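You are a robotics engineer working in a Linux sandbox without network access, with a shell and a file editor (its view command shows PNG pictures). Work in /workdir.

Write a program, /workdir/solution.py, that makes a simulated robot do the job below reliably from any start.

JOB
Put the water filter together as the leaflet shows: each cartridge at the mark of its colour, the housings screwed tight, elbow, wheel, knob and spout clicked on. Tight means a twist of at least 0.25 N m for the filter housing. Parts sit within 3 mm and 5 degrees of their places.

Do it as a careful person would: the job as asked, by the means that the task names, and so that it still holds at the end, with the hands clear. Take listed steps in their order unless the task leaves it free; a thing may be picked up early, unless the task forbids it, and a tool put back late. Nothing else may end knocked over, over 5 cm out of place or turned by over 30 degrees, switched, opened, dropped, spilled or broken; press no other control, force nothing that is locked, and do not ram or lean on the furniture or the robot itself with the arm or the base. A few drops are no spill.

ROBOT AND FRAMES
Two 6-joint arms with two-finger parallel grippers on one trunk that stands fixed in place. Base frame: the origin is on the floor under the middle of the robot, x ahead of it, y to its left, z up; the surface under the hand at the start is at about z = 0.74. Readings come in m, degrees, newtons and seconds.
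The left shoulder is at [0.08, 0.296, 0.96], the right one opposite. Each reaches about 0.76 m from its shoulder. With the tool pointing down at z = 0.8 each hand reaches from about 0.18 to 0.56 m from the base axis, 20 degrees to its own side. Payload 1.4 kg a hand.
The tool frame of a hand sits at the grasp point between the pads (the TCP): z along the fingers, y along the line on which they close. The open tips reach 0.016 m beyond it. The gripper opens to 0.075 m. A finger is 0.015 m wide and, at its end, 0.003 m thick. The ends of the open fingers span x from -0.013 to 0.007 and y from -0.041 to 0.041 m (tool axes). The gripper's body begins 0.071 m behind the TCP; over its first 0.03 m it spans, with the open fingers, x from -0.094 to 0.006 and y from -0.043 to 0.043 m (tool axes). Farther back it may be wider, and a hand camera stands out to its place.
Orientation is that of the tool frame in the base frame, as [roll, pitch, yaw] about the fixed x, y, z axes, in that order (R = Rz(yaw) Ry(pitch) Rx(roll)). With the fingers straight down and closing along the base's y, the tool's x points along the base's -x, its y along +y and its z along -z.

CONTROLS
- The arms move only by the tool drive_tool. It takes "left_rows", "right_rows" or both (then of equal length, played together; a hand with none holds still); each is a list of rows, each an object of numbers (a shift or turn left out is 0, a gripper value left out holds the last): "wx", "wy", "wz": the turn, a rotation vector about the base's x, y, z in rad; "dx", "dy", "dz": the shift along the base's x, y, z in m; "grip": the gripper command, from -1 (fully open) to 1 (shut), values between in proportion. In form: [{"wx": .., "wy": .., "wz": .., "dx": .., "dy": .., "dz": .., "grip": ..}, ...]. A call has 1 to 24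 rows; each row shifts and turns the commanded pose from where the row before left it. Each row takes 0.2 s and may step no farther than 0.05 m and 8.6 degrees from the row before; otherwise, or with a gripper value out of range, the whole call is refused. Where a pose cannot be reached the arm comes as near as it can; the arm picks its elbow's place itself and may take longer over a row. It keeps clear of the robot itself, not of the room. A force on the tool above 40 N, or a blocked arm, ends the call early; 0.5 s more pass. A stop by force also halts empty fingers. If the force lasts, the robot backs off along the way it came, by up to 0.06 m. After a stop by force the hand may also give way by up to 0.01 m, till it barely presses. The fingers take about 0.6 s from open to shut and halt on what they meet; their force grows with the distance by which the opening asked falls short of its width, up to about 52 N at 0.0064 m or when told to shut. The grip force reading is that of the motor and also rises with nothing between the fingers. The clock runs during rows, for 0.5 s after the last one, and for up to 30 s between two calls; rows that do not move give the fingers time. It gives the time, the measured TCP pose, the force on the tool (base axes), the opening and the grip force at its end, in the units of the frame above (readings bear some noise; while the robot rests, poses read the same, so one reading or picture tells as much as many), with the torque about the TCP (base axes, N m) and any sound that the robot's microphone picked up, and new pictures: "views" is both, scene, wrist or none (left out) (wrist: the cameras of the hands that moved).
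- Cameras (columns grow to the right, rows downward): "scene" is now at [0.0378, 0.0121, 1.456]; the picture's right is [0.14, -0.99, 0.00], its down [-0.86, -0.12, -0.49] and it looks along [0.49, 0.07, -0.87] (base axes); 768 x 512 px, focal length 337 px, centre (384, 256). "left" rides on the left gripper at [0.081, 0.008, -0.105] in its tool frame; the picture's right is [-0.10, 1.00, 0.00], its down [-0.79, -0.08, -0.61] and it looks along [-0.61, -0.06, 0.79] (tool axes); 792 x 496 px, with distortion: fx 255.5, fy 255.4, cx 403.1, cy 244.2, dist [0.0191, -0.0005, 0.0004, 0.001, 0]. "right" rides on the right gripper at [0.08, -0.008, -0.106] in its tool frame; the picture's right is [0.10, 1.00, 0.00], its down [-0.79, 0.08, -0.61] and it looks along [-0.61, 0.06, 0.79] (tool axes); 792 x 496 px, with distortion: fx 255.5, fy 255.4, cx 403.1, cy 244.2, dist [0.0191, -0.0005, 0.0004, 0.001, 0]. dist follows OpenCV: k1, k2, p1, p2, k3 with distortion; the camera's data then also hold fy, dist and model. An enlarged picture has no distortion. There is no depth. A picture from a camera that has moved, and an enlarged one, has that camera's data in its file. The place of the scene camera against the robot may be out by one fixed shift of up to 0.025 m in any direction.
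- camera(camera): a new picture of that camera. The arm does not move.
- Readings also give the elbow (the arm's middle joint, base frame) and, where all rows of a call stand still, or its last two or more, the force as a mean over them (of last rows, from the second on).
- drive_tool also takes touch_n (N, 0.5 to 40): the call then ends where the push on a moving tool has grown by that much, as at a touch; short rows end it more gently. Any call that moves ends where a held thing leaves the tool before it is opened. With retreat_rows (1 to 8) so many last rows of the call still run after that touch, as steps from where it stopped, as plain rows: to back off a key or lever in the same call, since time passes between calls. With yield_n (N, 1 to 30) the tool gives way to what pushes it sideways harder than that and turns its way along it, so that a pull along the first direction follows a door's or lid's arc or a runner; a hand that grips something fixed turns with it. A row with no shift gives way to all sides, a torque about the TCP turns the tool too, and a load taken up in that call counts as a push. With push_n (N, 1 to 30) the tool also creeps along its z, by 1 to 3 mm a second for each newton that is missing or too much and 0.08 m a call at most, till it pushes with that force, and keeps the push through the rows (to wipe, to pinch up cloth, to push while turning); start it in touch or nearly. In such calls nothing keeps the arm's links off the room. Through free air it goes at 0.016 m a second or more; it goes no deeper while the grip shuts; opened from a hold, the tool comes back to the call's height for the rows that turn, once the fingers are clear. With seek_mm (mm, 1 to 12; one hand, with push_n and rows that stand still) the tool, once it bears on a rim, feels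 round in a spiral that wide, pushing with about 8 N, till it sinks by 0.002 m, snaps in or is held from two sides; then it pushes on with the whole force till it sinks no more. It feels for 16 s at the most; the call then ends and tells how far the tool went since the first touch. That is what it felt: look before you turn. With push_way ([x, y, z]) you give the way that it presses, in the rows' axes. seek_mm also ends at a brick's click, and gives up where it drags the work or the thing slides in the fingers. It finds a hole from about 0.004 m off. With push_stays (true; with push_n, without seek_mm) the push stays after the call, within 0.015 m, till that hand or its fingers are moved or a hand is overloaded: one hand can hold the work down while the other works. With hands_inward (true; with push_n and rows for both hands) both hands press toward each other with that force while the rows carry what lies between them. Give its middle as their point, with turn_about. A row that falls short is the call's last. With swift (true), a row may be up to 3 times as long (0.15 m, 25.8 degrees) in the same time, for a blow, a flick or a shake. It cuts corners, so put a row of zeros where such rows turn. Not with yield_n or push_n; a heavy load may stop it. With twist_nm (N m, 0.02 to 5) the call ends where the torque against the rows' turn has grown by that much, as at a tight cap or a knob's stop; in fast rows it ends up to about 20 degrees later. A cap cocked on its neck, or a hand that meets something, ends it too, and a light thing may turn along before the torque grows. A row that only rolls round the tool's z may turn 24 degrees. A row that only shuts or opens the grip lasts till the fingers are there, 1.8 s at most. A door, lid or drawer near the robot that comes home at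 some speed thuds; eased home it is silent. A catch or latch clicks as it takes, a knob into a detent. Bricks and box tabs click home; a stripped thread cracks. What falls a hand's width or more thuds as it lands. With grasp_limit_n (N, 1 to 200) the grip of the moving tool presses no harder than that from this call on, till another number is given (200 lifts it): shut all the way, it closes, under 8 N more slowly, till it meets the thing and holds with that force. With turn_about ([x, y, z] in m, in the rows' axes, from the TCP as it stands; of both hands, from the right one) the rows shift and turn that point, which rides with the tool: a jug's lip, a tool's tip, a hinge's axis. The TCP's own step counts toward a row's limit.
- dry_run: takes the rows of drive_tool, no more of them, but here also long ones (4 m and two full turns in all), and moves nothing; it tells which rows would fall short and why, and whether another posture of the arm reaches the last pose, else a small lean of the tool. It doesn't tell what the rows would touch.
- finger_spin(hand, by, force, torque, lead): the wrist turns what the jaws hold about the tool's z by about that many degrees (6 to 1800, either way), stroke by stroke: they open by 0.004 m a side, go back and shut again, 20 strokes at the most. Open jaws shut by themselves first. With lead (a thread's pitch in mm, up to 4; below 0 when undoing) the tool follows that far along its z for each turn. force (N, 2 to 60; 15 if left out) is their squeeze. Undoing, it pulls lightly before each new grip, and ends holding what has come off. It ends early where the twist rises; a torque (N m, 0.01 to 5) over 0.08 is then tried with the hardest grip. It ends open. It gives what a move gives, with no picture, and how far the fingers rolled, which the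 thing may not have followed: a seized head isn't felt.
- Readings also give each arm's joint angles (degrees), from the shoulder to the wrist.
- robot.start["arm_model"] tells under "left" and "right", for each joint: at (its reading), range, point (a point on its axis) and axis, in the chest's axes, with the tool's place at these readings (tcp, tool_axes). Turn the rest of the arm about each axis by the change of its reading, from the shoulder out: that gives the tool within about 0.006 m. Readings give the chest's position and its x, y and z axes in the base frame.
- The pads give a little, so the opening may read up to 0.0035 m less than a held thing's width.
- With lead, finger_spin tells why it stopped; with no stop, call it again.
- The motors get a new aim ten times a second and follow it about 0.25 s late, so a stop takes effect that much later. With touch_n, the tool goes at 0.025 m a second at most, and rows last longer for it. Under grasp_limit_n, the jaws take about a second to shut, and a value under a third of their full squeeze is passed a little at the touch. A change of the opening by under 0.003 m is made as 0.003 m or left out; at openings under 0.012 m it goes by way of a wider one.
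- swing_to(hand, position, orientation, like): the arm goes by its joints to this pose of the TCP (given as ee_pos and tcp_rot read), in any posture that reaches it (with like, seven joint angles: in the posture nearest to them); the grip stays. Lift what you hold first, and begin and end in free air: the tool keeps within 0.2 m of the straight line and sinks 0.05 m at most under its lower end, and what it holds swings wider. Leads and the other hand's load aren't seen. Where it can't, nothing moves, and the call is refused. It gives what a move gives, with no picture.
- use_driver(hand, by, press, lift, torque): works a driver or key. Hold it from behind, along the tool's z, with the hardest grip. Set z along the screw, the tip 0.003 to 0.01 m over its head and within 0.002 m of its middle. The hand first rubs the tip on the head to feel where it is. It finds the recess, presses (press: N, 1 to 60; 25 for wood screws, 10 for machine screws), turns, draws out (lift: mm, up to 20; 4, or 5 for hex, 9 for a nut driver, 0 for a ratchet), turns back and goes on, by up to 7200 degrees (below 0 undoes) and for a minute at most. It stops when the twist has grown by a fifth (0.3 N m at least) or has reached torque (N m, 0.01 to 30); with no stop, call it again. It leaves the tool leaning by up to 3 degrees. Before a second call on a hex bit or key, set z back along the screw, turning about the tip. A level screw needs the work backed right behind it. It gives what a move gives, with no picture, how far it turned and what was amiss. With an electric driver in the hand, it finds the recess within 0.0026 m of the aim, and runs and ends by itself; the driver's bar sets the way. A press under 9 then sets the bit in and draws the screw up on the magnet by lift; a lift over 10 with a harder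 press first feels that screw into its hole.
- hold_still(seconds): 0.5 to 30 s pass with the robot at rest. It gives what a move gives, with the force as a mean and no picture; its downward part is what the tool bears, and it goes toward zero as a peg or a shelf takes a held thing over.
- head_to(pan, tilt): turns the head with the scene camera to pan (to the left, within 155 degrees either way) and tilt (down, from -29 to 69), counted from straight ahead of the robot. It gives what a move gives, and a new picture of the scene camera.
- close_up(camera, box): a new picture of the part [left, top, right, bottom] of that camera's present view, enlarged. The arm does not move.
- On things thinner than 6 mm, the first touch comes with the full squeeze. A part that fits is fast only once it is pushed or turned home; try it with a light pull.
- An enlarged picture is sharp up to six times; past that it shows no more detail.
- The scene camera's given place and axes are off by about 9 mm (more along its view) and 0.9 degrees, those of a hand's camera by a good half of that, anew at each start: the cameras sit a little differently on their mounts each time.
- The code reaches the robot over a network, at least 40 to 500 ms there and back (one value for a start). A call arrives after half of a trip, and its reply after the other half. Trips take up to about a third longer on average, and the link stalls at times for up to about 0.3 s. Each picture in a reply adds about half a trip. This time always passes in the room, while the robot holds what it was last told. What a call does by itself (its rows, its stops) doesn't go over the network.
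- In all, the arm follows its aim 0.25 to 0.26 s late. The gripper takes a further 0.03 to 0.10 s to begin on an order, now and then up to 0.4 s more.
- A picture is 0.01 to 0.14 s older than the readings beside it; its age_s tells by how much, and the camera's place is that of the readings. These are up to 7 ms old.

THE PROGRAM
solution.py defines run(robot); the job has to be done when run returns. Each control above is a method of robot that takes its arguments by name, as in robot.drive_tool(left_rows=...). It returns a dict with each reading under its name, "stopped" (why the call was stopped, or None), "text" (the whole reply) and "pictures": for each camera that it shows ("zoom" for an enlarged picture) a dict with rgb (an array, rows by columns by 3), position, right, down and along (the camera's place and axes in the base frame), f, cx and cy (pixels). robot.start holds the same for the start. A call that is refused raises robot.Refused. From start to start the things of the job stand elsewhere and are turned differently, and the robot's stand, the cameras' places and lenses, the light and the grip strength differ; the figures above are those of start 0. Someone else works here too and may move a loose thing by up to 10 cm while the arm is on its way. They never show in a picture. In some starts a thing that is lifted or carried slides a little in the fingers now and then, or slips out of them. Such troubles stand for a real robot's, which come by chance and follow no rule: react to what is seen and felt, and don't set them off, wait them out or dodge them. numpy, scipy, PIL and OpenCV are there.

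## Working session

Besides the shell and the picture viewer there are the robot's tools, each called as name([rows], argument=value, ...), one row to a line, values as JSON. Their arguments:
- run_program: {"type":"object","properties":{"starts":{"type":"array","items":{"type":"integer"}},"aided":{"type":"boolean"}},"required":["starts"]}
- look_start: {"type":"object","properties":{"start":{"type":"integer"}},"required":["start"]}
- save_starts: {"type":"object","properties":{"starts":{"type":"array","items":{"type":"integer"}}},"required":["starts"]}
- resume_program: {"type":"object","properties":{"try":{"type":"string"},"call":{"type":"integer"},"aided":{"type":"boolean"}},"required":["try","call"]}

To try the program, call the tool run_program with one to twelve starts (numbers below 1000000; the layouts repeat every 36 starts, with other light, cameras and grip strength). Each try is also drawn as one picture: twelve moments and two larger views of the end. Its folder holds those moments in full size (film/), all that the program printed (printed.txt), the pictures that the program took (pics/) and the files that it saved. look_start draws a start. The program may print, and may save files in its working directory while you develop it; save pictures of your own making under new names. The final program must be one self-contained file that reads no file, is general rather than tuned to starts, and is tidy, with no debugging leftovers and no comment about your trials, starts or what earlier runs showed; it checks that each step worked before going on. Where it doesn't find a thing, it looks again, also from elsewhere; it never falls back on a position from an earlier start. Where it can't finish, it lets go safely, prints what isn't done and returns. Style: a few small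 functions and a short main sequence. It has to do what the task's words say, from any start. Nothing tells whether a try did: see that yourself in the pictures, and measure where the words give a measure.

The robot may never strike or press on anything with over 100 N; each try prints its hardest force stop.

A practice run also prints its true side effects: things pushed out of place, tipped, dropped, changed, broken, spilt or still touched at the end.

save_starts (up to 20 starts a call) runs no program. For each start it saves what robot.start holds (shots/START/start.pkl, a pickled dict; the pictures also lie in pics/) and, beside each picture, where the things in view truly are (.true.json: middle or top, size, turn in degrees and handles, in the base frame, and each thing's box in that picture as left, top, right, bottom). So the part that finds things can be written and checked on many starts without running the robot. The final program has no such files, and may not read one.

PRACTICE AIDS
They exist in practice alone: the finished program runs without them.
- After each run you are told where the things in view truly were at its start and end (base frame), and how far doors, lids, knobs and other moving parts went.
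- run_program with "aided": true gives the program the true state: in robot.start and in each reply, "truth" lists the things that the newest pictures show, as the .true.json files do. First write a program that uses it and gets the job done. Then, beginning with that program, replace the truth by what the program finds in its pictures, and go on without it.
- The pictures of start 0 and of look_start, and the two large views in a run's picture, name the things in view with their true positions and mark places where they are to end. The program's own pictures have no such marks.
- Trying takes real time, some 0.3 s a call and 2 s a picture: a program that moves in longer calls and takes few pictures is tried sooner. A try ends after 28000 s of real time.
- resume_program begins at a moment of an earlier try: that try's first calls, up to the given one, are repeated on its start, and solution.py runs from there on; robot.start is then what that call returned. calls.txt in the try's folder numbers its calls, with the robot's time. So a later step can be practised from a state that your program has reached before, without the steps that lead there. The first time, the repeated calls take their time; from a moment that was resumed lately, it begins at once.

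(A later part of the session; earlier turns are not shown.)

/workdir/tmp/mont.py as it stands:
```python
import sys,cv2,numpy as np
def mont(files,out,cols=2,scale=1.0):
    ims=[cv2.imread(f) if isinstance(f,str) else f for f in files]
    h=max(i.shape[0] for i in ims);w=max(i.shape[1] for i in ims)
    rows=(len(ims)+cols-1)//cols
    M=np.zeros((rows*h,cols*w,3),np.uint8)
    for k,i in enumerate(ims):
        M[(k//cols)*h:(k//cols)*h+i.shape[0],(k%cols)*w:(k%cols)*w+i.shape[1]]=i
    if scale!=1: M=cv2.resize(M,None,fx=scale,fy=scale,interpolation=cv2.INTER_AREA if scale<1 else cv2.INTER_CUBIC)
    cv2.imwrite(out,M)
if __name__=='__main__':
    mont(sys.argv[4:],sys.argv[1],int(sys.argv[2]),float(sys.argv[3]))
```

```bash
cd /workdir && cat src/job.py exp/full.py exp/devhooks.py
```

```text
# ---------------------------------------------------------------- getting ready

CLUTTER = Shape(box((150, 900), (-800, 800), (0, 920))), np.eye(4)


def survey(cell):
    """Finds whatever is not known where it is, turning the head till all is found."""
    for pan, tilt in ((0, 53), (22, 50), (-22, 50)):
        missing = [thing for thing in cell.things if thing.local is None]
        if not missing:
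            return
        cell.head.turn(pan, tilt)
        view = cell.head.whole()
        if cell.outline is None:
            cell.outline = table_top(view)
        for thing in missing:
            cell.find(thing, cell.head, view)
            if thing is cell.base and thing.local is not None and not cell.head.level_known:
                thing.put(cell.head.level(thing.X))
                view = cell.head.whole()
                cell.outline = table_top(view)


def calibrate(arm):
    """Learns where the fingers are in the hand's camera, and where that camera truly is as the arm moves."""
    cell, T = arm.cell, arm.tool()
    view = arm.zoom(apply(T, lattice((-0.03, 0.005), (-0.055, 0.055), (-0.03, 0.016))), 0.015)
    view = View(view.picture, inv(T) @ view.T)
    fit = Fit(finger_shape(arm.width / MM), np.eye(4), [view], np.zeros(3), doubt(5, 0.4))
    if fit.share > 0.6:
        arm.sight(fit, np.eye(4), view.T, doubt(0.2, 1), True)
    marks = apply(cell.base.X, lattice((-0.17, -0.1, -0.015, 0.07, 0.16), (-0.04, 0.03), DECK * MM))
    stops = lookouts(arm, marks, 8, np.random.default_rng(0))
    for i in range(len(stops)):
        travel(arm, arm.tool(stops.pop(0 if i == 0 else norm(stops - arm.q).argmin())))
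        view = arm.zoom(marks, 0.04)
        known = len(arm.sightings)
        spread = doubt(*[(14, 3), (10, 2.5), (7, 1.5), (5, 1)][min(max(known - 1, 0), 3)])
        fit = Fit(BASE.shape, cell.base.X, [view.behind(cell.bodies(cell.base))], view.eye + 0.12 * view.T[:3, 2], spread)
        if fit.share > 0.6:
            arm.sight(fit, cell.base.X, view.T, doubt(0.4, 0.1))
    park(arm)


def read_marks(cell):
    """Puts the cartridges in the order of the marks of their colours."""
    marks = np.array([lattice((x - 8, x, x + 8), -46, DECK) for x in NECKS]) * MM
    view = cell.head.zoom(apply(cell.base.X, marks.reshape(-1, 3)), 0.04)
    mark, deck = [np.median(sample(view.log, view.pixels(apply(cell.base.X, marks + (x, 0, 0)))), 1) for x in (0, 0.035)]
    tint = (mark - deck) @ TINT + WHITE
    say('marks', tint.round(2).tolist())
    cell.cartridges = min(itertools.permutations(cell.cartridges), key=lambda order: norm(tint - [c.kind.colour for c in order]).sum())


def get_ready(cell):
    for arm in cell.arms:
        park(arm, CLUTTER)
    survey(cell)
    if cell.base.local is None:
        raise Setback("the base is nowhere to be seen")
    read_marks(cell)
    for arm in cell.arms:
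        calibrate(arm)


def back_off(arm):
    """Lifts a hand clear of its work, with what it still holds."""
    if arm.held is not None and not grips_it(arm, arm.way):
        arm.held.forget()
        arm.held = None
    if arm.held is not None and arm.held.fast:
        let_go(arm, arm.cell.base)
    if arm.held is None and arm.squeeze > 5:
        arm.jaws(arm.width + 0.012)
    for _ in range(5):
        T = raised(arm.tool(), 0.025)
        if clearance(arm, arm.q[None], arm.width, obstacles(arm), load_of(arm))[0] > 0.025 or margin(arm.joints(T)) < 0:
            break
        arm.glide(T)


def recover(cell):
    """After a setback: backs off, and makes sure anew of where everything is."""
    for arm in cell.arms:
        back_off(arm)
        park(arm, CLUTTER)
    cell.head.turn(0, 53)
    for thing in cell.things:
        if thing.local is not None and not thing.fast and not isinstance(thing.carrier, Arm) and cell.base.local is not None:
            fit = cell.fit(thing, thing.X, [close_view(cell.head, thing)], doubt((3, 3, 1.5), (0.5, 0.5, 3)))
            if merit(fit) > 0.5:
                thing.put(fit.X, thing.carrier)
            elif thing.carrier is None or fit.count > 60:
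                thing.forget()
    survey(cell)


# ---------------------------------------------------------------- the leaflet's steps

PITCH, TIGHT = 3 * MM, 0.5


def inspect(arm, ring, seat):
    """Sees how a ring has landed round its neck: flat, on the rim, or hanging from it."""
    base, ring.local = arm.cell.base, raised(seat, 0.008)
    look_at_base(arm, seat, doubt(1.5, 0.4))
    view = close_view(arm, ring)
    guesses = [seat, raised(seat, 0.016), *seat @ pose(rz(circle(6))) @ shift(0, 0, 9) @ pose(rx(14 * DEG))]
    fit = max((arm.cell.fit(ring, base.X @ X, [view], doubt(2, 4)) for X in guesses), key=merit)
    report(fit, 'inspect')
    if fit.share < 0.5:
        raise Setback("the ring is not round its neck")
    ring.put(fit.X, base)
    state(arm, ring, seat, 'inspected')
    ring.fast = (ring.local - seat)[2, 3] < 3 * MM and ring.local[2, 2] > math.cos(4.5 * DEG)


def push_down(ring, seat):
    """Pushes a ring down its neck with two fingertips, one of them on its high side; gives the arm."""
    ring.local = seat @ pose(rz(bearing(ring.local[:3, 2]) + math.pi / 2))
    arm, way = best_hold(ring, PRESSES[RING], spin=False)
    say('push down', arm.name, desc(ring.X @ way.T))
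    park(arm.cell.other(arm))
    travel(arm, raised(ring.X @ way.T, 0.045))
    arm.jaws(way.opening)
    look_at_base(arm, seat, doubt(3, 0.7))
    T = ring.X @ way.T
    arm.settle(raised(T, 0.02), way.pad, upright=0.3)
    snap(arm, ring.middle, 'push', 0.05)
    arm.glide(raised(T, -0.002), 0.1, free=False, touch_n=10)
    say('pushed', (arm.tool() - T)[:3, 3] / MM, arm.force)
    snap(arm, ring.middle, 'pushed', 0.05)
    arm.glide(raised(T, 0.025))
    arm.glide(above(T, 0.09))
    return arm


def lay(ring, seat):
    """Lets a ring drop over its neck from just above it, and pushes it down if it hangs."""
    if ring.carrier is not ring.cell.base:
        arm, over = fetch(ring, raised(seat, 0.02), 0.004)
        line_up(arm, over, 0)
        let_go(arm, ring.cell.base)
        inspect(arm, ring, seat)
    for _ in range(3):
        if not ring.fast:
            inspect(push_down(ring, seat), ring, seat)
    if not ring.fast:
        raise Setback("the ring hangs on its neck")
    ring.local = seat


def stand(housing, seat):
    """Lowers a housing over its cartridge till it rests on the thread."""
    arm, resting = fetch(housing, raised(seat, 0.0125), 0.08)
    line_up(arm, resting, 0.084)
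    if arm.glide(holding_at(arm, arm.cell.base.X @ resting, 0.02), touch_n=15):
        raise Setback("the housing has met something on its way down")
    line_up(arm, resting, 0.01)
    height = descend(arm, arm.cell.base.X @ resting, 0.01, 4)
    bear_down(arm, holding_at(arm, arm.cell.base.X @ resting, height), 1)
    let_go(arm, arm.cell.base)


def turn_down(arm, housing, way, angle, pace):
    """One stroke at a housing's cap; gives whether it has ended tight."""
    def turned():
        return bearing((inv(housing.X) @ arm.tool() @ inv(way.T))[:3, 0])

    shut(arm, housing, way)
    resists = wind(arm, housing, way, 0, angle, pace, 3, twist_nm=0.3)
    say('   turned %.0f' % (turned() / DEG), 'torque %.2f' % twist(arm, housing), resists, step_between(housing.X @ pose(rz(turned())) @ way.T, arm.tool(), apply(arm.tool(), way.pad)) / np.repeat((MM, DEG), 3), arm.force, arm.torque)
    at = turned()
    for _ in range(8 if resists else 0):
        if twist(arm, housing) < TIGHT and at > angle - 8 * DEG:
            wind(arm, housing, way, at, at - 2.5 * DEG, 0.3, 3)
            at -= 2.5 * DEG
            say('   step %.1f %.1f' % (at / DEG, turned() / DEG), 'torque %.2f' % twist(arm, housing), arm.force, arm.torque)
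    tight = twist(arm, housing) >= TIGHT
    arm.press(arm.tool(), way.pad, np.zeros(3))
    arm.jaws(way.opening)
    wind(arm, housing, way, turned(), 0, 1)
    return tight


def screw(housing, seat):
    """Stands a housing on its neck and turns it by its cap, stroke by stroke, till it is tight."""
    if housing.carrier is not housing.cell.base:
        stand(housing, seat)
    housing.local = raised(seat, (housing.local - seat)[2, 3])
    arm, way, angle = stroke(housing, HANDLES[HOUSING], -120 * DEG)
    say('stroke', arm.name, desc(housing.X @ way.T), angle / DEG)
    approach(arm, housing, way)
    for count in range(int(-6 * 360 * DEG / angle)):
        if count % 3 == 0 or housing.fast:
            height = measure(arm, housing, seat, doubt((0.7, 0.7, 2), 1))[2]
        housing.local = raised(seat, max(height, 4 * MM))
        if housing.fast:
            break
        arm.settle(housing.X @ way.T, way.pad, 2 * MM, 2)
        housing.fast = turn_down(arm, housing, way, angle, 1 if height > 6.5 * MM else 0.5)
        height += PITCH * angle / (2 * math.pi)
    withdraw(arm, way)
    housing.fast = housing.fast and height < 6.5 * MM
    if not housing.fast:
        raise Setback("the housing is not screwed down")


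def swivel(spout, seat):
    """Turns the spout, loose in its socket, till it points the right way."""
    for _ in range(6):
        angles, yaw = swivels(spout, seat), bearing((inv(seat) @ spout.local)[:3, 0])
        yaw += 2 * math.pi * np.round((angles[(np.abs(wrap(angles - yaw)) + 0.01 * np.abs(angles)).argmin()] - yaw) / (2 * math.pi))
        spout.local = seat @ pose(rz(yaw))
        if abs(yaw) < 12 * DEG:
            return
        arm, way, angle = stroke(spout, HANDLES[SPOUT], -yaw)
        say('swivel', yaw / DEG, arm.name, desc(spout.X @ way.T), way.at / MM, angle / DEG)
        approach(arm, spout, way)
        shut(arm, spout, way)
        wind(arm, spout, way, 0, angle, 0.5)
        spout.local = spout.local @ pose(rz(angle))
        withdraw(arm, way)
        measure(arm, spout, seat, doubt(1, (2, 2, 6)))
    raise Setback("the spout does not turn")


def take_again(thing, seat):
    """Grips a part that stands loosely on its seat so that it can be pressed, and sets it straight; gives the arm."""
    if thing.kind is SPOUT:
        swivel(thing, seat)
    arm, way = best_hold(thing, PRESSES.get(thing.kind, thing.kind.grips))
    say('press grip', arm.name, desc(thing.X @ way.T))
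    take(arm, thing, way)
    look_at_base(arm, seat, doubt(1.5, 0.4))
    look_in_hand(arm)
    arm.glide(holding_at(arm, arm.cell.base.X @ as_turned(thing, seat)), free=False)
    return arm


def as_turned(thing, seat):
    """A seat, turned as the thing is if that is round."""
    return seat @ pose(rz(thing.kind.round * bearing((inv(thing.cell.base.X @ seat) @ thing.X)[:3, 0])))


def plug(thing, seat, depth):
    """Puts a part on its pin or in its socket and presses it home."""
    base, clicks = thing.cell.base, thing.kind not in CARTRIDGES
    if thing.carrier is not base:
        arm, turned = fetch(thing, seat, depth)
        insert(arm, turned, depth)
        if norm(turned - as_turned(thing, seat)).max() > 0.2 or arm.way not in PRESSES.get(thing.kind, [arm.way]):
            let_go(arm, base)
    if thing.carrier is base:
        arm = take_again(thing, seat)
    seat = as_turned(thing, seat)
    push_home(arm, seat, (10, 14, 17, 20, 23, 26, 29) if clicks else (14,))
    let_go(arm, base)
    listen(arm, thing)
    if clicks and not thing.fast:
        raise Setback(f"the {thing.kind.name} has not clicked")
    thing.local = seat
    off = measure(arm, thing, seat, doubt((1, 1, 3), (1.5, 1.5, 3)))
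    if norm(off[:2]) > 3 * MM or off[2] > 2.5 * MM or norm(off[3:5 if thing.kind.round else 6]) > 4.5 * DEG:
        raise Setback(f"the {thing.kind.name} does not sit right")
    thing.local, thing.fast = seat, True


def steps(cell):
    """The steps in the leaflet's order: what is done, with which part, and that part's seat on the base."""
    def leftwards(X):
        return X[1, 3]

    necks = [shift(x, 0, DECK) for x in NECKS]
    order = sorted(range(3), key=lambda i: leftwards(cell.base.X @ necks[i]))
    rings, housings = [sorted(things, key=lambda thing: 0 if thing.local is None else leftwards(thing.X)) for things in (cell.rings, cell.housings)]
    return [*[(lay, ring, necks[i]) for ring, i in zip(rings, order)],
            *[(partial(plug, depth=0.024), cell.cartridges[i], necks[i]) for i in order],
            *[(screw, housing, necks[i]) for housing, i in zip(housings[::-1], order[::-1])],
            (partial(plug, depth=0.014), cell.elbow, shift(-170, 28, DECK) @ pose(rz(math.pi))),
            (partial(plug, depth=0.008), cell.wheel, shift(-170, -28, DECK)),
            (partial(plug, depth=0.012), cell.knob, shift(160, -28, DECK)),
            (partial(plug, depth=0.022), cell.spout, shift(160, 30, DECK) @ pose(rz(-math.pi / 2)))]


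def persist(cell, step, *args):
    for attempt in range(3):
        try:
            if attempt:
                recover(cell)
            if args[0].local is None:
                raise Setback(f"the {args[0].kind.name} is nowhere to be seen")
            return step(*args)
        except Setback as trouble:
            say('SETBACK', trouble, traceback.format_exc().count('\n') and [f.name for f in traceback.extract_tb(trouble.__traceback__)])
            print('setback at', len(LOG), trouble)
            for arm in cell.arms: snap_whole(arm)
    raise Setback('gave up')


def run(robot):
    cell, todo, first = resume(robot)
    if cell is None:
        cell = Cell(robot)
        DEV['draw'] = False
        get_ready(cell)
        DEV['draw'] = True
        todo = [(i, cell.things.index(s[1])) for i, s in enumerate(steps(cell))]
    plan = steps(cell)
    for i, j in todo[first:]:
        checkpoint(cell, todo, i)
        say('=== STEP', i, cell.things[j].kind.name)
        try:
            persist(cell, plan[i][0], cell.things[j], plan[i][2])
        except Setback as e:
            print('step', i, 'failed')
            if any(a.held for a in cell.arms): break
    for arm in cell.arms:
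        park(arm)
    snap(cell.head, apply(cell.base.X, lattice((-.2, .2), (-.06, .06), (0, .2))), 'end')


# ---- dev hooks
import sys, time, pickle, traceback
np.set_printoptions(precision=2, suppress=True, linewidth=220)
LOG, FITS, DEV = [], [], dict(n=0, draw=True, t=0.0, truth={})
_log = open('log.txt', 'w')
def say(*a):
    print('[%d %.0fs]' % (len(LOG), DEV['t']), *a, file=_log, flush=True)
def desc(T):
    h = np.cross(T[:3, 1], UP)
    return 'h%.0f l%.0f' % (bearing(h) / DEG, math.atan2(T[:3, 2] @ unit(h), -T[2, 2]) / DEG)
def state(arm, thing, seat, tag=''):
    X = inv(thing.cell.base.X) @ thing.X
    say(tag, 'off', (X - seat)[:3, 3] / MM, 'tilt', rotvec(X[:3, :3] @ seat[:3, :3].T) / DEG, 'F', arm.force, 'M', arm.torque, 'w %.1f' % (arm.width / MM))
def snap(eye, points, name, border=0.03):
    v = eye.zoom(np.atleast_2d(points), border, 0.1 * MM); cv2.imwrite('f%04d_%s.jpg' % (len(LOG), name), v.rgb[:, :, ::-1]); return v
def snap_whole(eye):
    cv2.imwrite('f%04d_whole_%s.jpg' % (len(LOG), eye.name), eye.whole().rgb[:, :, ::-1])
def checkpoint(cell, todo, i):
    meta = lambda p: {**p, 'rgb': p['rgb'].shape}
    owner = lambda t: None if t.carrier is None else 'base'
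    st = dict(things=[(t.local, owner(t)) for t in cell.things], fast=[t.fast for t in cell.things], todo=todo, i=i, outline=cell.outline, order=[cell.things.index(c) for c in cell.cartridges],
              arms=[(a.errors, a.sightings, a.aim, a.mount, meta(a.picture)) for a in cell.arms], head=(cell.head.mount, meta(cell.head.picture)), n=len(LOG), t=DEV['t'])
    pickle.dump(st, open('ck%02d.pkl' % i, 'wb')); say('checkpoint', i, 'call', len(LOG))
def resume(robot):
    if not robot.start['time_s']: return None, None, 0
    st = pickle.load(open('/workdir/resume.pkl', 'rb')); assert abs(st['t'] - robot.start['time_s']) < 0.5, (st['t'], robot.start['time_s'])
    full = lambda p: {**p, 'rgb': np.zeros(p['rgb'], np.uint8)}
    robot.start = dict(robot.start, pictures=dict(left=full(st['arms'][0][4]), right=full(st['arms'][1][4]), scene=full(st['head'][1])))
    cell = Cell(robot); cell.outline = st['outline']; cell.head.mount, cell.head.level_known = st['head'][0], True
    for a, x in zip(cell.arms, st['arms']): a.errors, a.sightings, a.aim, a.mount = x[:4]
    for t, (local, owner) in zip(cell.things, st['things']): t.local, t.carrier = local, cell.base if owner else None
    for t, f in zip(cell.things, st['fast']): t.fast = f
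    cell.cartridges = [cell.things[k] for k in st['order']]; LOG.extend([None] * st['n']); DEV['t'] = st['t']
    return cell, st['todo'], st['i']
def start_no():
    import os, re
    say(os.getcwd()); return int(re.findall(r'\d+', os.getcwd())[-1])
def ready(robot, arms=(0, 1)):
    cell = Cell(robot); d = DEV['draw']; DEV['draw'] = False
    for arm in cell.arms: park(arm, (Shape(box((150, 900), (-800, 800), (0, 920))), np.eye(4)))
    survey(cell)
    for i in arms: calibrate(cell.arms[i]); park(cell.arms[i])
    dumpcell('ready.pkl'); DEV['draw'] = d; return cell
class Recorder:
    def __init__(s, r):
        s._r, s.start, s.Refused = r, r.start, r.Refused; s._truth(r.start)
    def _truth(s, r):
        t = r.get('truth')
        if t:
            DEV['truth'] = t
    def __getattr__(s, name):
        def call(**k):
            r = getattr(s._r, name)(**k)
            LOG.append((name, k, {a: b for a, b in r.items() if a != 'pictures'}))
            DEV['t'] = r.get('time_s') or DEV['t']; s._truth(r)
            extra = [k for k in r if not k.startswith(('left', 'right', 'chest', 'head')) and k not in ('stops so far', 'stopped', 'text', 'time_s', 'pictures', 'truth')]
            if name not in ('camera','close_up','head_to') and (r.get('stopped') or extra): say('  !!', name, r.get('stopped'), {k: r[k] for k in extra if not k.startswith('stopped')})
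            return r
        return call
def overlay(view, shape, X, name):
    im = view.rgb[:, :, ::-1].copy()
    t = Trace(view, shape, X, X[:3, 3], gap=5); o, c = t.match(2)
    for uv, oo, cc in zip(t.uv, o, c):
        cv2.circle(im, tuple((uv * 8).round().astype(int)), 8, (0, 255, 0) if abs(oo) < 1.3 and cc > .3 else (0, 0, 255), -1, cv2.LINE_AA, 3)
    cv2.putText(im, name, (5, 20), 0, .7, (0, 255, 255), 2)
    cv2.imwrite('f%04d_%s.jpg' % (len(LOG), name.split()[0]), im)
_Fit = Fit.__init__
def _fit(self, shape, guess, views, pivot, spread, rough=True):
    _Fit(self, shape, guess, views, pivot, spread, rough)
    self.shape, self.views, self.guess = shape, views, guess
Fit.__init__ = _fit
def report(fit, name):
    if fit is None: return say(name, 'no fit')
    s = step_between(fit.guess, fit.X, fit.pivot)
    say('  fit', name, 'share %.2f n %d' % (fit.share, fit.count), 'at', fit.X[:3, 3] / MM, 'step', s[:3] / MM, s[3:] / DEG, 'sd', np.sqrt(np.diag(fit.covariance))[:3] / MM)
    if DEV.get('keep'): FITS.append((name, [(v.picture, v.T) for v in fit.views], fit.X, fit.share))
    if DEV['draw']: overlay(fit.views[0], fit.shape, fit.X, '%s %.2f' % (name.replace(' ', '_'), fit.share))
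_find = Cell.find
def _find2(self, thing, eye, view):
    t = time.process_time(); fit = _find(self, thing, eye, view); report(fit, 'find ' + thing.kind.name); return fit
Cell.find = _find2
_sight = Arm.sight
def _sight2(self, fit, *a, **k):
    _sight(self, fit, *a, **k); report(fit, 'sight ' + self.name)
Arm.sight = _sight2
_cfit = Cell.fit
def _cfit2(self, thing, *a, **k):
    fit = _cfit(self, thing, *a, **k)
    if sys._getframe(1).f_code.co_name not in ('<genexpr>', '<listcomp>', 'find'): report(fit, sys._getframe(1).f_code.co_name + ' ' + thing.kind.name)
    return fit
Cell.fit = _cfit2
_cinit = Cell.__init__
def _cinit2(self, robot):
    _cinit(self, robot); DEV['cell'] = self
Cell.__init__ = _cinit2
def dumpcell(name='cell.pkl'):
    c = DEV['cell']
    pickle.dump(([(t.kind.name, None if t.local is None else t.X) for t in c.things], [(a.errors, a.q, a.width, a.mount) for a in c.arms], c.outline), open(name, 'wb'))
_run = run
def run(robot):
    try: _run(Recorder(robot))
    except Exception:
        say(traceback.format_exc()); print(traceback.format_exc()[-600:])
    if 'cell' in DEV: dumpcell()
    if FITS: pickle.dump(FITS, open('fits.pkl', 'wb'))
    pickle.dump(LOG, open('log.pkl', 'wb')); say('cpu', time.process_time())
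```

```bash
cd /workdir; cat tmp/dev.py; cat tmp/ed.py; ls exp runs
```

```text
import json,pickle,glob,sys,time,os
for f in ('geom','vision','parts','arm','survey','plan','work','job'):
    if os.path.exists(f'/workdir/src/{f}.py'): exec(compile(open(f'/workdir/src/{f}.py').read(),f,'exec'))
sys.path.insert(0,'/workdir/tmp')
from mont import mont
np.set_printoptions(precision=2,suppress=True,linewidth=200)
def loadpic(f):
    p=json.load(open(f.replace('.png','.json')));p['rgb']=cv2.imread(f)[:,:,::-1].copy();return p
def loadview(f):
    p=loadpic(f);return View(p,camera_pose(p))
def draw(view,shape,X,im=None,k=1):
    t=Trace(view,shape,X,X[:3,3],gap=5)
    if im is None:
        im=view.rgb[:,:,::-1].copy()
        if k!=1: im=cv2.resize(im,None,fx=k,fy=k,interpolation=cv2.INTER_CUBIC)
    o,c=t.match(2)
    for uv,oo,cc in zip(t.uv,o,c):
        cv2.circle(im,tuple((((uv+0.5)*k-0.5)*8).round().astype(int)),8,(0,255,0) if abs(oo)<1.3 and cc>.3 else (0,0,255),-1,cv2.LINE_AA,3)
    return im
from scipy.spatial import cKDTree
def bundle(maker,D,keys,views,Xs,iters=8,spread=doubt(8,2.5),reaches=None,guess=None,sig=2.0):
    D=dict(D);Xs=list(Xs);guess=guess or list(Xs)
    for it in range(iters):
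        reach=(reaches or [12,10,8,6,4,3,2,2,2,2,2,2])[it]
        S=maker(D);Ss=[maker({**D,k:D[k]+0.01}) for k in keys]
        H=np.eye(len(keys))/sig**2;g=np.zeros(len(keys));keep=[];res=[]
        for i,v in enumerate(views):
            piv=Xs[i][:3,3]
            t=Trace(v,S,Xs[i],piv);o,c=t.match(reach)
            Jd=np.zeros((len(o),len(keys)))
            for j,s in enumerate(Ss):
                t2=Trace(v,s,Xs[i],piv)
                d,ix=cKDTree(np.c_[t2.points,t2.normal*1e-3]).query(np.c_[t.points,t.normal*1e-3])
                Jd[:,j]=np.where(d<1e-4,((t2.uv[ix]-t.uv)*t.normal).sum(1)/0.01,0)
            w=c/(1+(o/(0.5*reach))**2)**2
            P=np.linalg.inv(spread@spread.T)
            A=t.J.T@(t.J*w[:,None])+P;Bm=t.J.T@(Jd*w[:,None]);b=t.J.T@(w*o)-P@step_between(guess[i],Xs[i],piv)
            Ai=np.linalg.inv(A)
            H+=Jd.T@(Jd*w[:,None])-Bm.T@Ai@Bm;g+=Jd.T@(w*o)-Bm.T@Ai@b
            keep.append((Ai,Bm,b,piv));res.append(np.mean((abs(o)<1)&(c>.3)))
        dd=np.linalg.solve(H,g)
        for j,k in enumerate(keys):D[k]+=dd[j]
        for i,(Ai,Bm,b,piv) in enumerate(keep): Xs[i]=nudged(Xs[i],Ai@(b-Bm@dd),piv)
    sd=np.sqrt(np.diag(np.linalg.inv(H)))
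    print('share',np.array(res));print(', '.join('%s=%.2f(%.2f)'%(k,D[k],s) for k,s in zip(keys,sd)))
    return D,Xs
class Fake:
    def __init__(s,n): s.start=pickle.load(open(f'/workdir/shots/{n}/start.pkl','rb'))
def fakecell(n,run=None):
    cell=Cell(Fake(n))
    if run:
        th,ar=pickle.load(open(f'/workdir/runs/{run}/cell.pkl','rb'))[:2]
        for t,(_,X) in zip(cell.things,th): t.local=X
    for arm in cell.arms:
        arm.q=arm.aim=arm.joints(pose(tool_axes(1.4*SIDE[arm.name]),(0.12,0.58*SIDE[arm.name],1.0)))
    return cell

def truthcell(n):
    cell=fakecell(n);th={}
    for c in ('scene','left','right'):
        for t in json.load(open(f'/workdir/shots/{n}/pics/000_{c}.true.json'))['things']: th[(t['name'],tuple(t['centre']))]=t
    names={'filter base':[cell.base],'sealing ring':list(cell.rings),'sediment cartridge':cell.cartridges[:1],'carbon cartridge':cell.cartridges[1:2],'mineral cartridge':cell.cartridges[2:],
      'filter housing':list(cell.housings),'inlet elbow':[cell.elbow],'month wheel':[cell.wheel],'flow knob':[cell.knob],'swan neck spout':[cell.spout],'seal rest':[cell.rest],'spout block':[cell.block],'water filter leaflet':[cell.leaflet]}
    for (name,c),t in th.items():
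        x=names[name].pop(0);k=x.kind;yaw=t['yaw']*DEG;c=np.array(c)
        if k is SPOUT:
            d=rz(yaw-math.pi/2)[:,0];x.local=pose(rz(yaw-math.pi/2),(c-0.0415*d)*[1,1,0]+UP*TABLE)@shift(-1.3,0,4)@pose(ry(4*DEG));continue
        if k is LEAFLET: x.local=pose(rz(yaw),c*[1,1,0]+UP*TABLE)@shift(0,-96,0);continue
        if t['tilt']>45 and k is ELBOW:
            lie=k.lies[1];assert lie[2,1]<-.9;R=rz(yaw+math.pi)
        elif t['tilt']>45:
            lie=k.lies[1];R=rz(yaw-bearing(lie[:3,2]))
        else: lie=k.lies[0];R=rz(yaw)
        x.local=pose(R,c*[1,1,0]+UP*(TABLE+(0.014 if k is RING else 0)))@lie
    if cell.block.local is None and cell.spout.local is not None: cell.block.local=pose(p=cell.spout.X[:3,3]*[1,1,0]+UP*TABLE)
    if cell.leaflet.local is None: cell.leaflet.local=pose(rz(-math.pi/2),cell.base.X[:3,3]+[0.17,0,0])
    cell.outline=ConvexHull([(0.21,0.74),(0.21,-0.57),(0.93,0.74),(0.93,-0.57)]).equations
    return cell

def loadcell(run,name='cell.pkl'):
    cell=fakecell(int(run.split('start')[1])%36);th,ar,cell.outline=pickle.load(open(f'/workdir/runs/{run}/{name}','rb'))
    for t,(_,X) in zip(cell.things,th): t.local=X
    for a,x in zip(cell.arms,ar): a.errors,a.q,a.width,a.mount=x;a.aim=a.q
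    return cell
def desc(T):
    h = np.cross(T[:3, 1], UP)
    return 'h%.0f l%.0f' % (bearing(h) / DEG, math.atan2(T[:3, 2] @ unit(h), -T[2, 2]) / DEG)
import re
def runpics(run):
    """call number -> picture file"""
    L=pickle.load(open(f'/workdir/runs/{run}/log.pkl','rb'))
    calls=[i+1 for i,l in enumerate(L) if l and l[0] in('camera','close_up','head_to')]
    files=sorted(glob.glob(f'/workdir/runs/{run}/pics/*.png'),key=lambda f:int(os.path.basename(f).split('_')[0]))
    files=[f for f in files if not os.path.basename(f).startswith('000')]
    assert len(files)==len(calls),(len(files),len(calls))
    return L,dict(zip(calls,files))
def runview(cell,L,P,n):
    """view of call n with calibrated pose"""
    name,k,r=L[n-1];cam=k['camera'];p=loadpic(P[n])
    last=next(l[2] for l in L[:n][::-1] if l and l[0]=='drive_tool')
    for a in cell.arms:a.note(last)
    eye=cell.head if cam=='scene' else cell.arms[cam=='right']
    return eye,View(p,camera_pose(p)@cell.head.mount if cam=='scene' else eye.camera(),eye.screens())
def ckcell(run,i):
    st=pickle.load(open(f'/workdir/runs/{run}/ck%02d.pkl'%i,'rb'));cell=fakecell(int(run.split('start')[1])%36)
    cell.outline=st['outline'];cell.head.mount=st['head'][0]
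    for a,x in zip(cell.arms,st['arms']): a.errors,a.sightings,a.aim,a.mount=x[:4];a.q=a.aim;a.picture={**x[4],'rgb':np.zeros(x[4]['rgb'],np.uint8)}
    for t,(l,o) in zip(cell.things,st['things']): t.local,t.carrier=l,cell.base if o else None
    return cell

def sub(f,a,b):
    f='/workdir/src/'+f+'.py' if '/' not in f else f
    s=open(f).read(); assert s.count(a)==1,(f,a,s.count(a)); open(f,'w').write(s.replace(a,b))
def between(f,a,b,new):
    f='/workdir/src/'+f+'.py' if '/' not in f else f
    s=open(f).read(); i=s.index(a); j=s.index(b,i) if b else len(s); open(f,'w').write(s[:i]+new+s[j:])
exp:
devhooks.py
e1.py
e10.py
e11.py
e12.py
e2.py
e20.py
e3.py
e4.py
e5.py
e6.py
e7.py
e8.py
e9.py
full.py
rob0.py

runs:
003_start3
004_start3
005_start3
006_start3
007_start3
008_start3
008_start5
008_start8
009_start3
009_start5
010_start3
010_start5
010_start8
012_start8
013_start8
014_start8
014_start9
015_start8
016_start8
017_start8
018_start44
018_start8
018_start80
019_start0
019_start3
019_start8
020_start0
020_start3
020_start8
021_start3
022_start3
023_start3
024_start0
024_start8
025_start0
025_start8
026_start1
026_start2
026_start4
026_start6
027_start1
027_start10
027_start11
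027_start12
027_start13
027_start14
027_start15
027_start16
027_start17
027_start6
027_start7
027_start9
```

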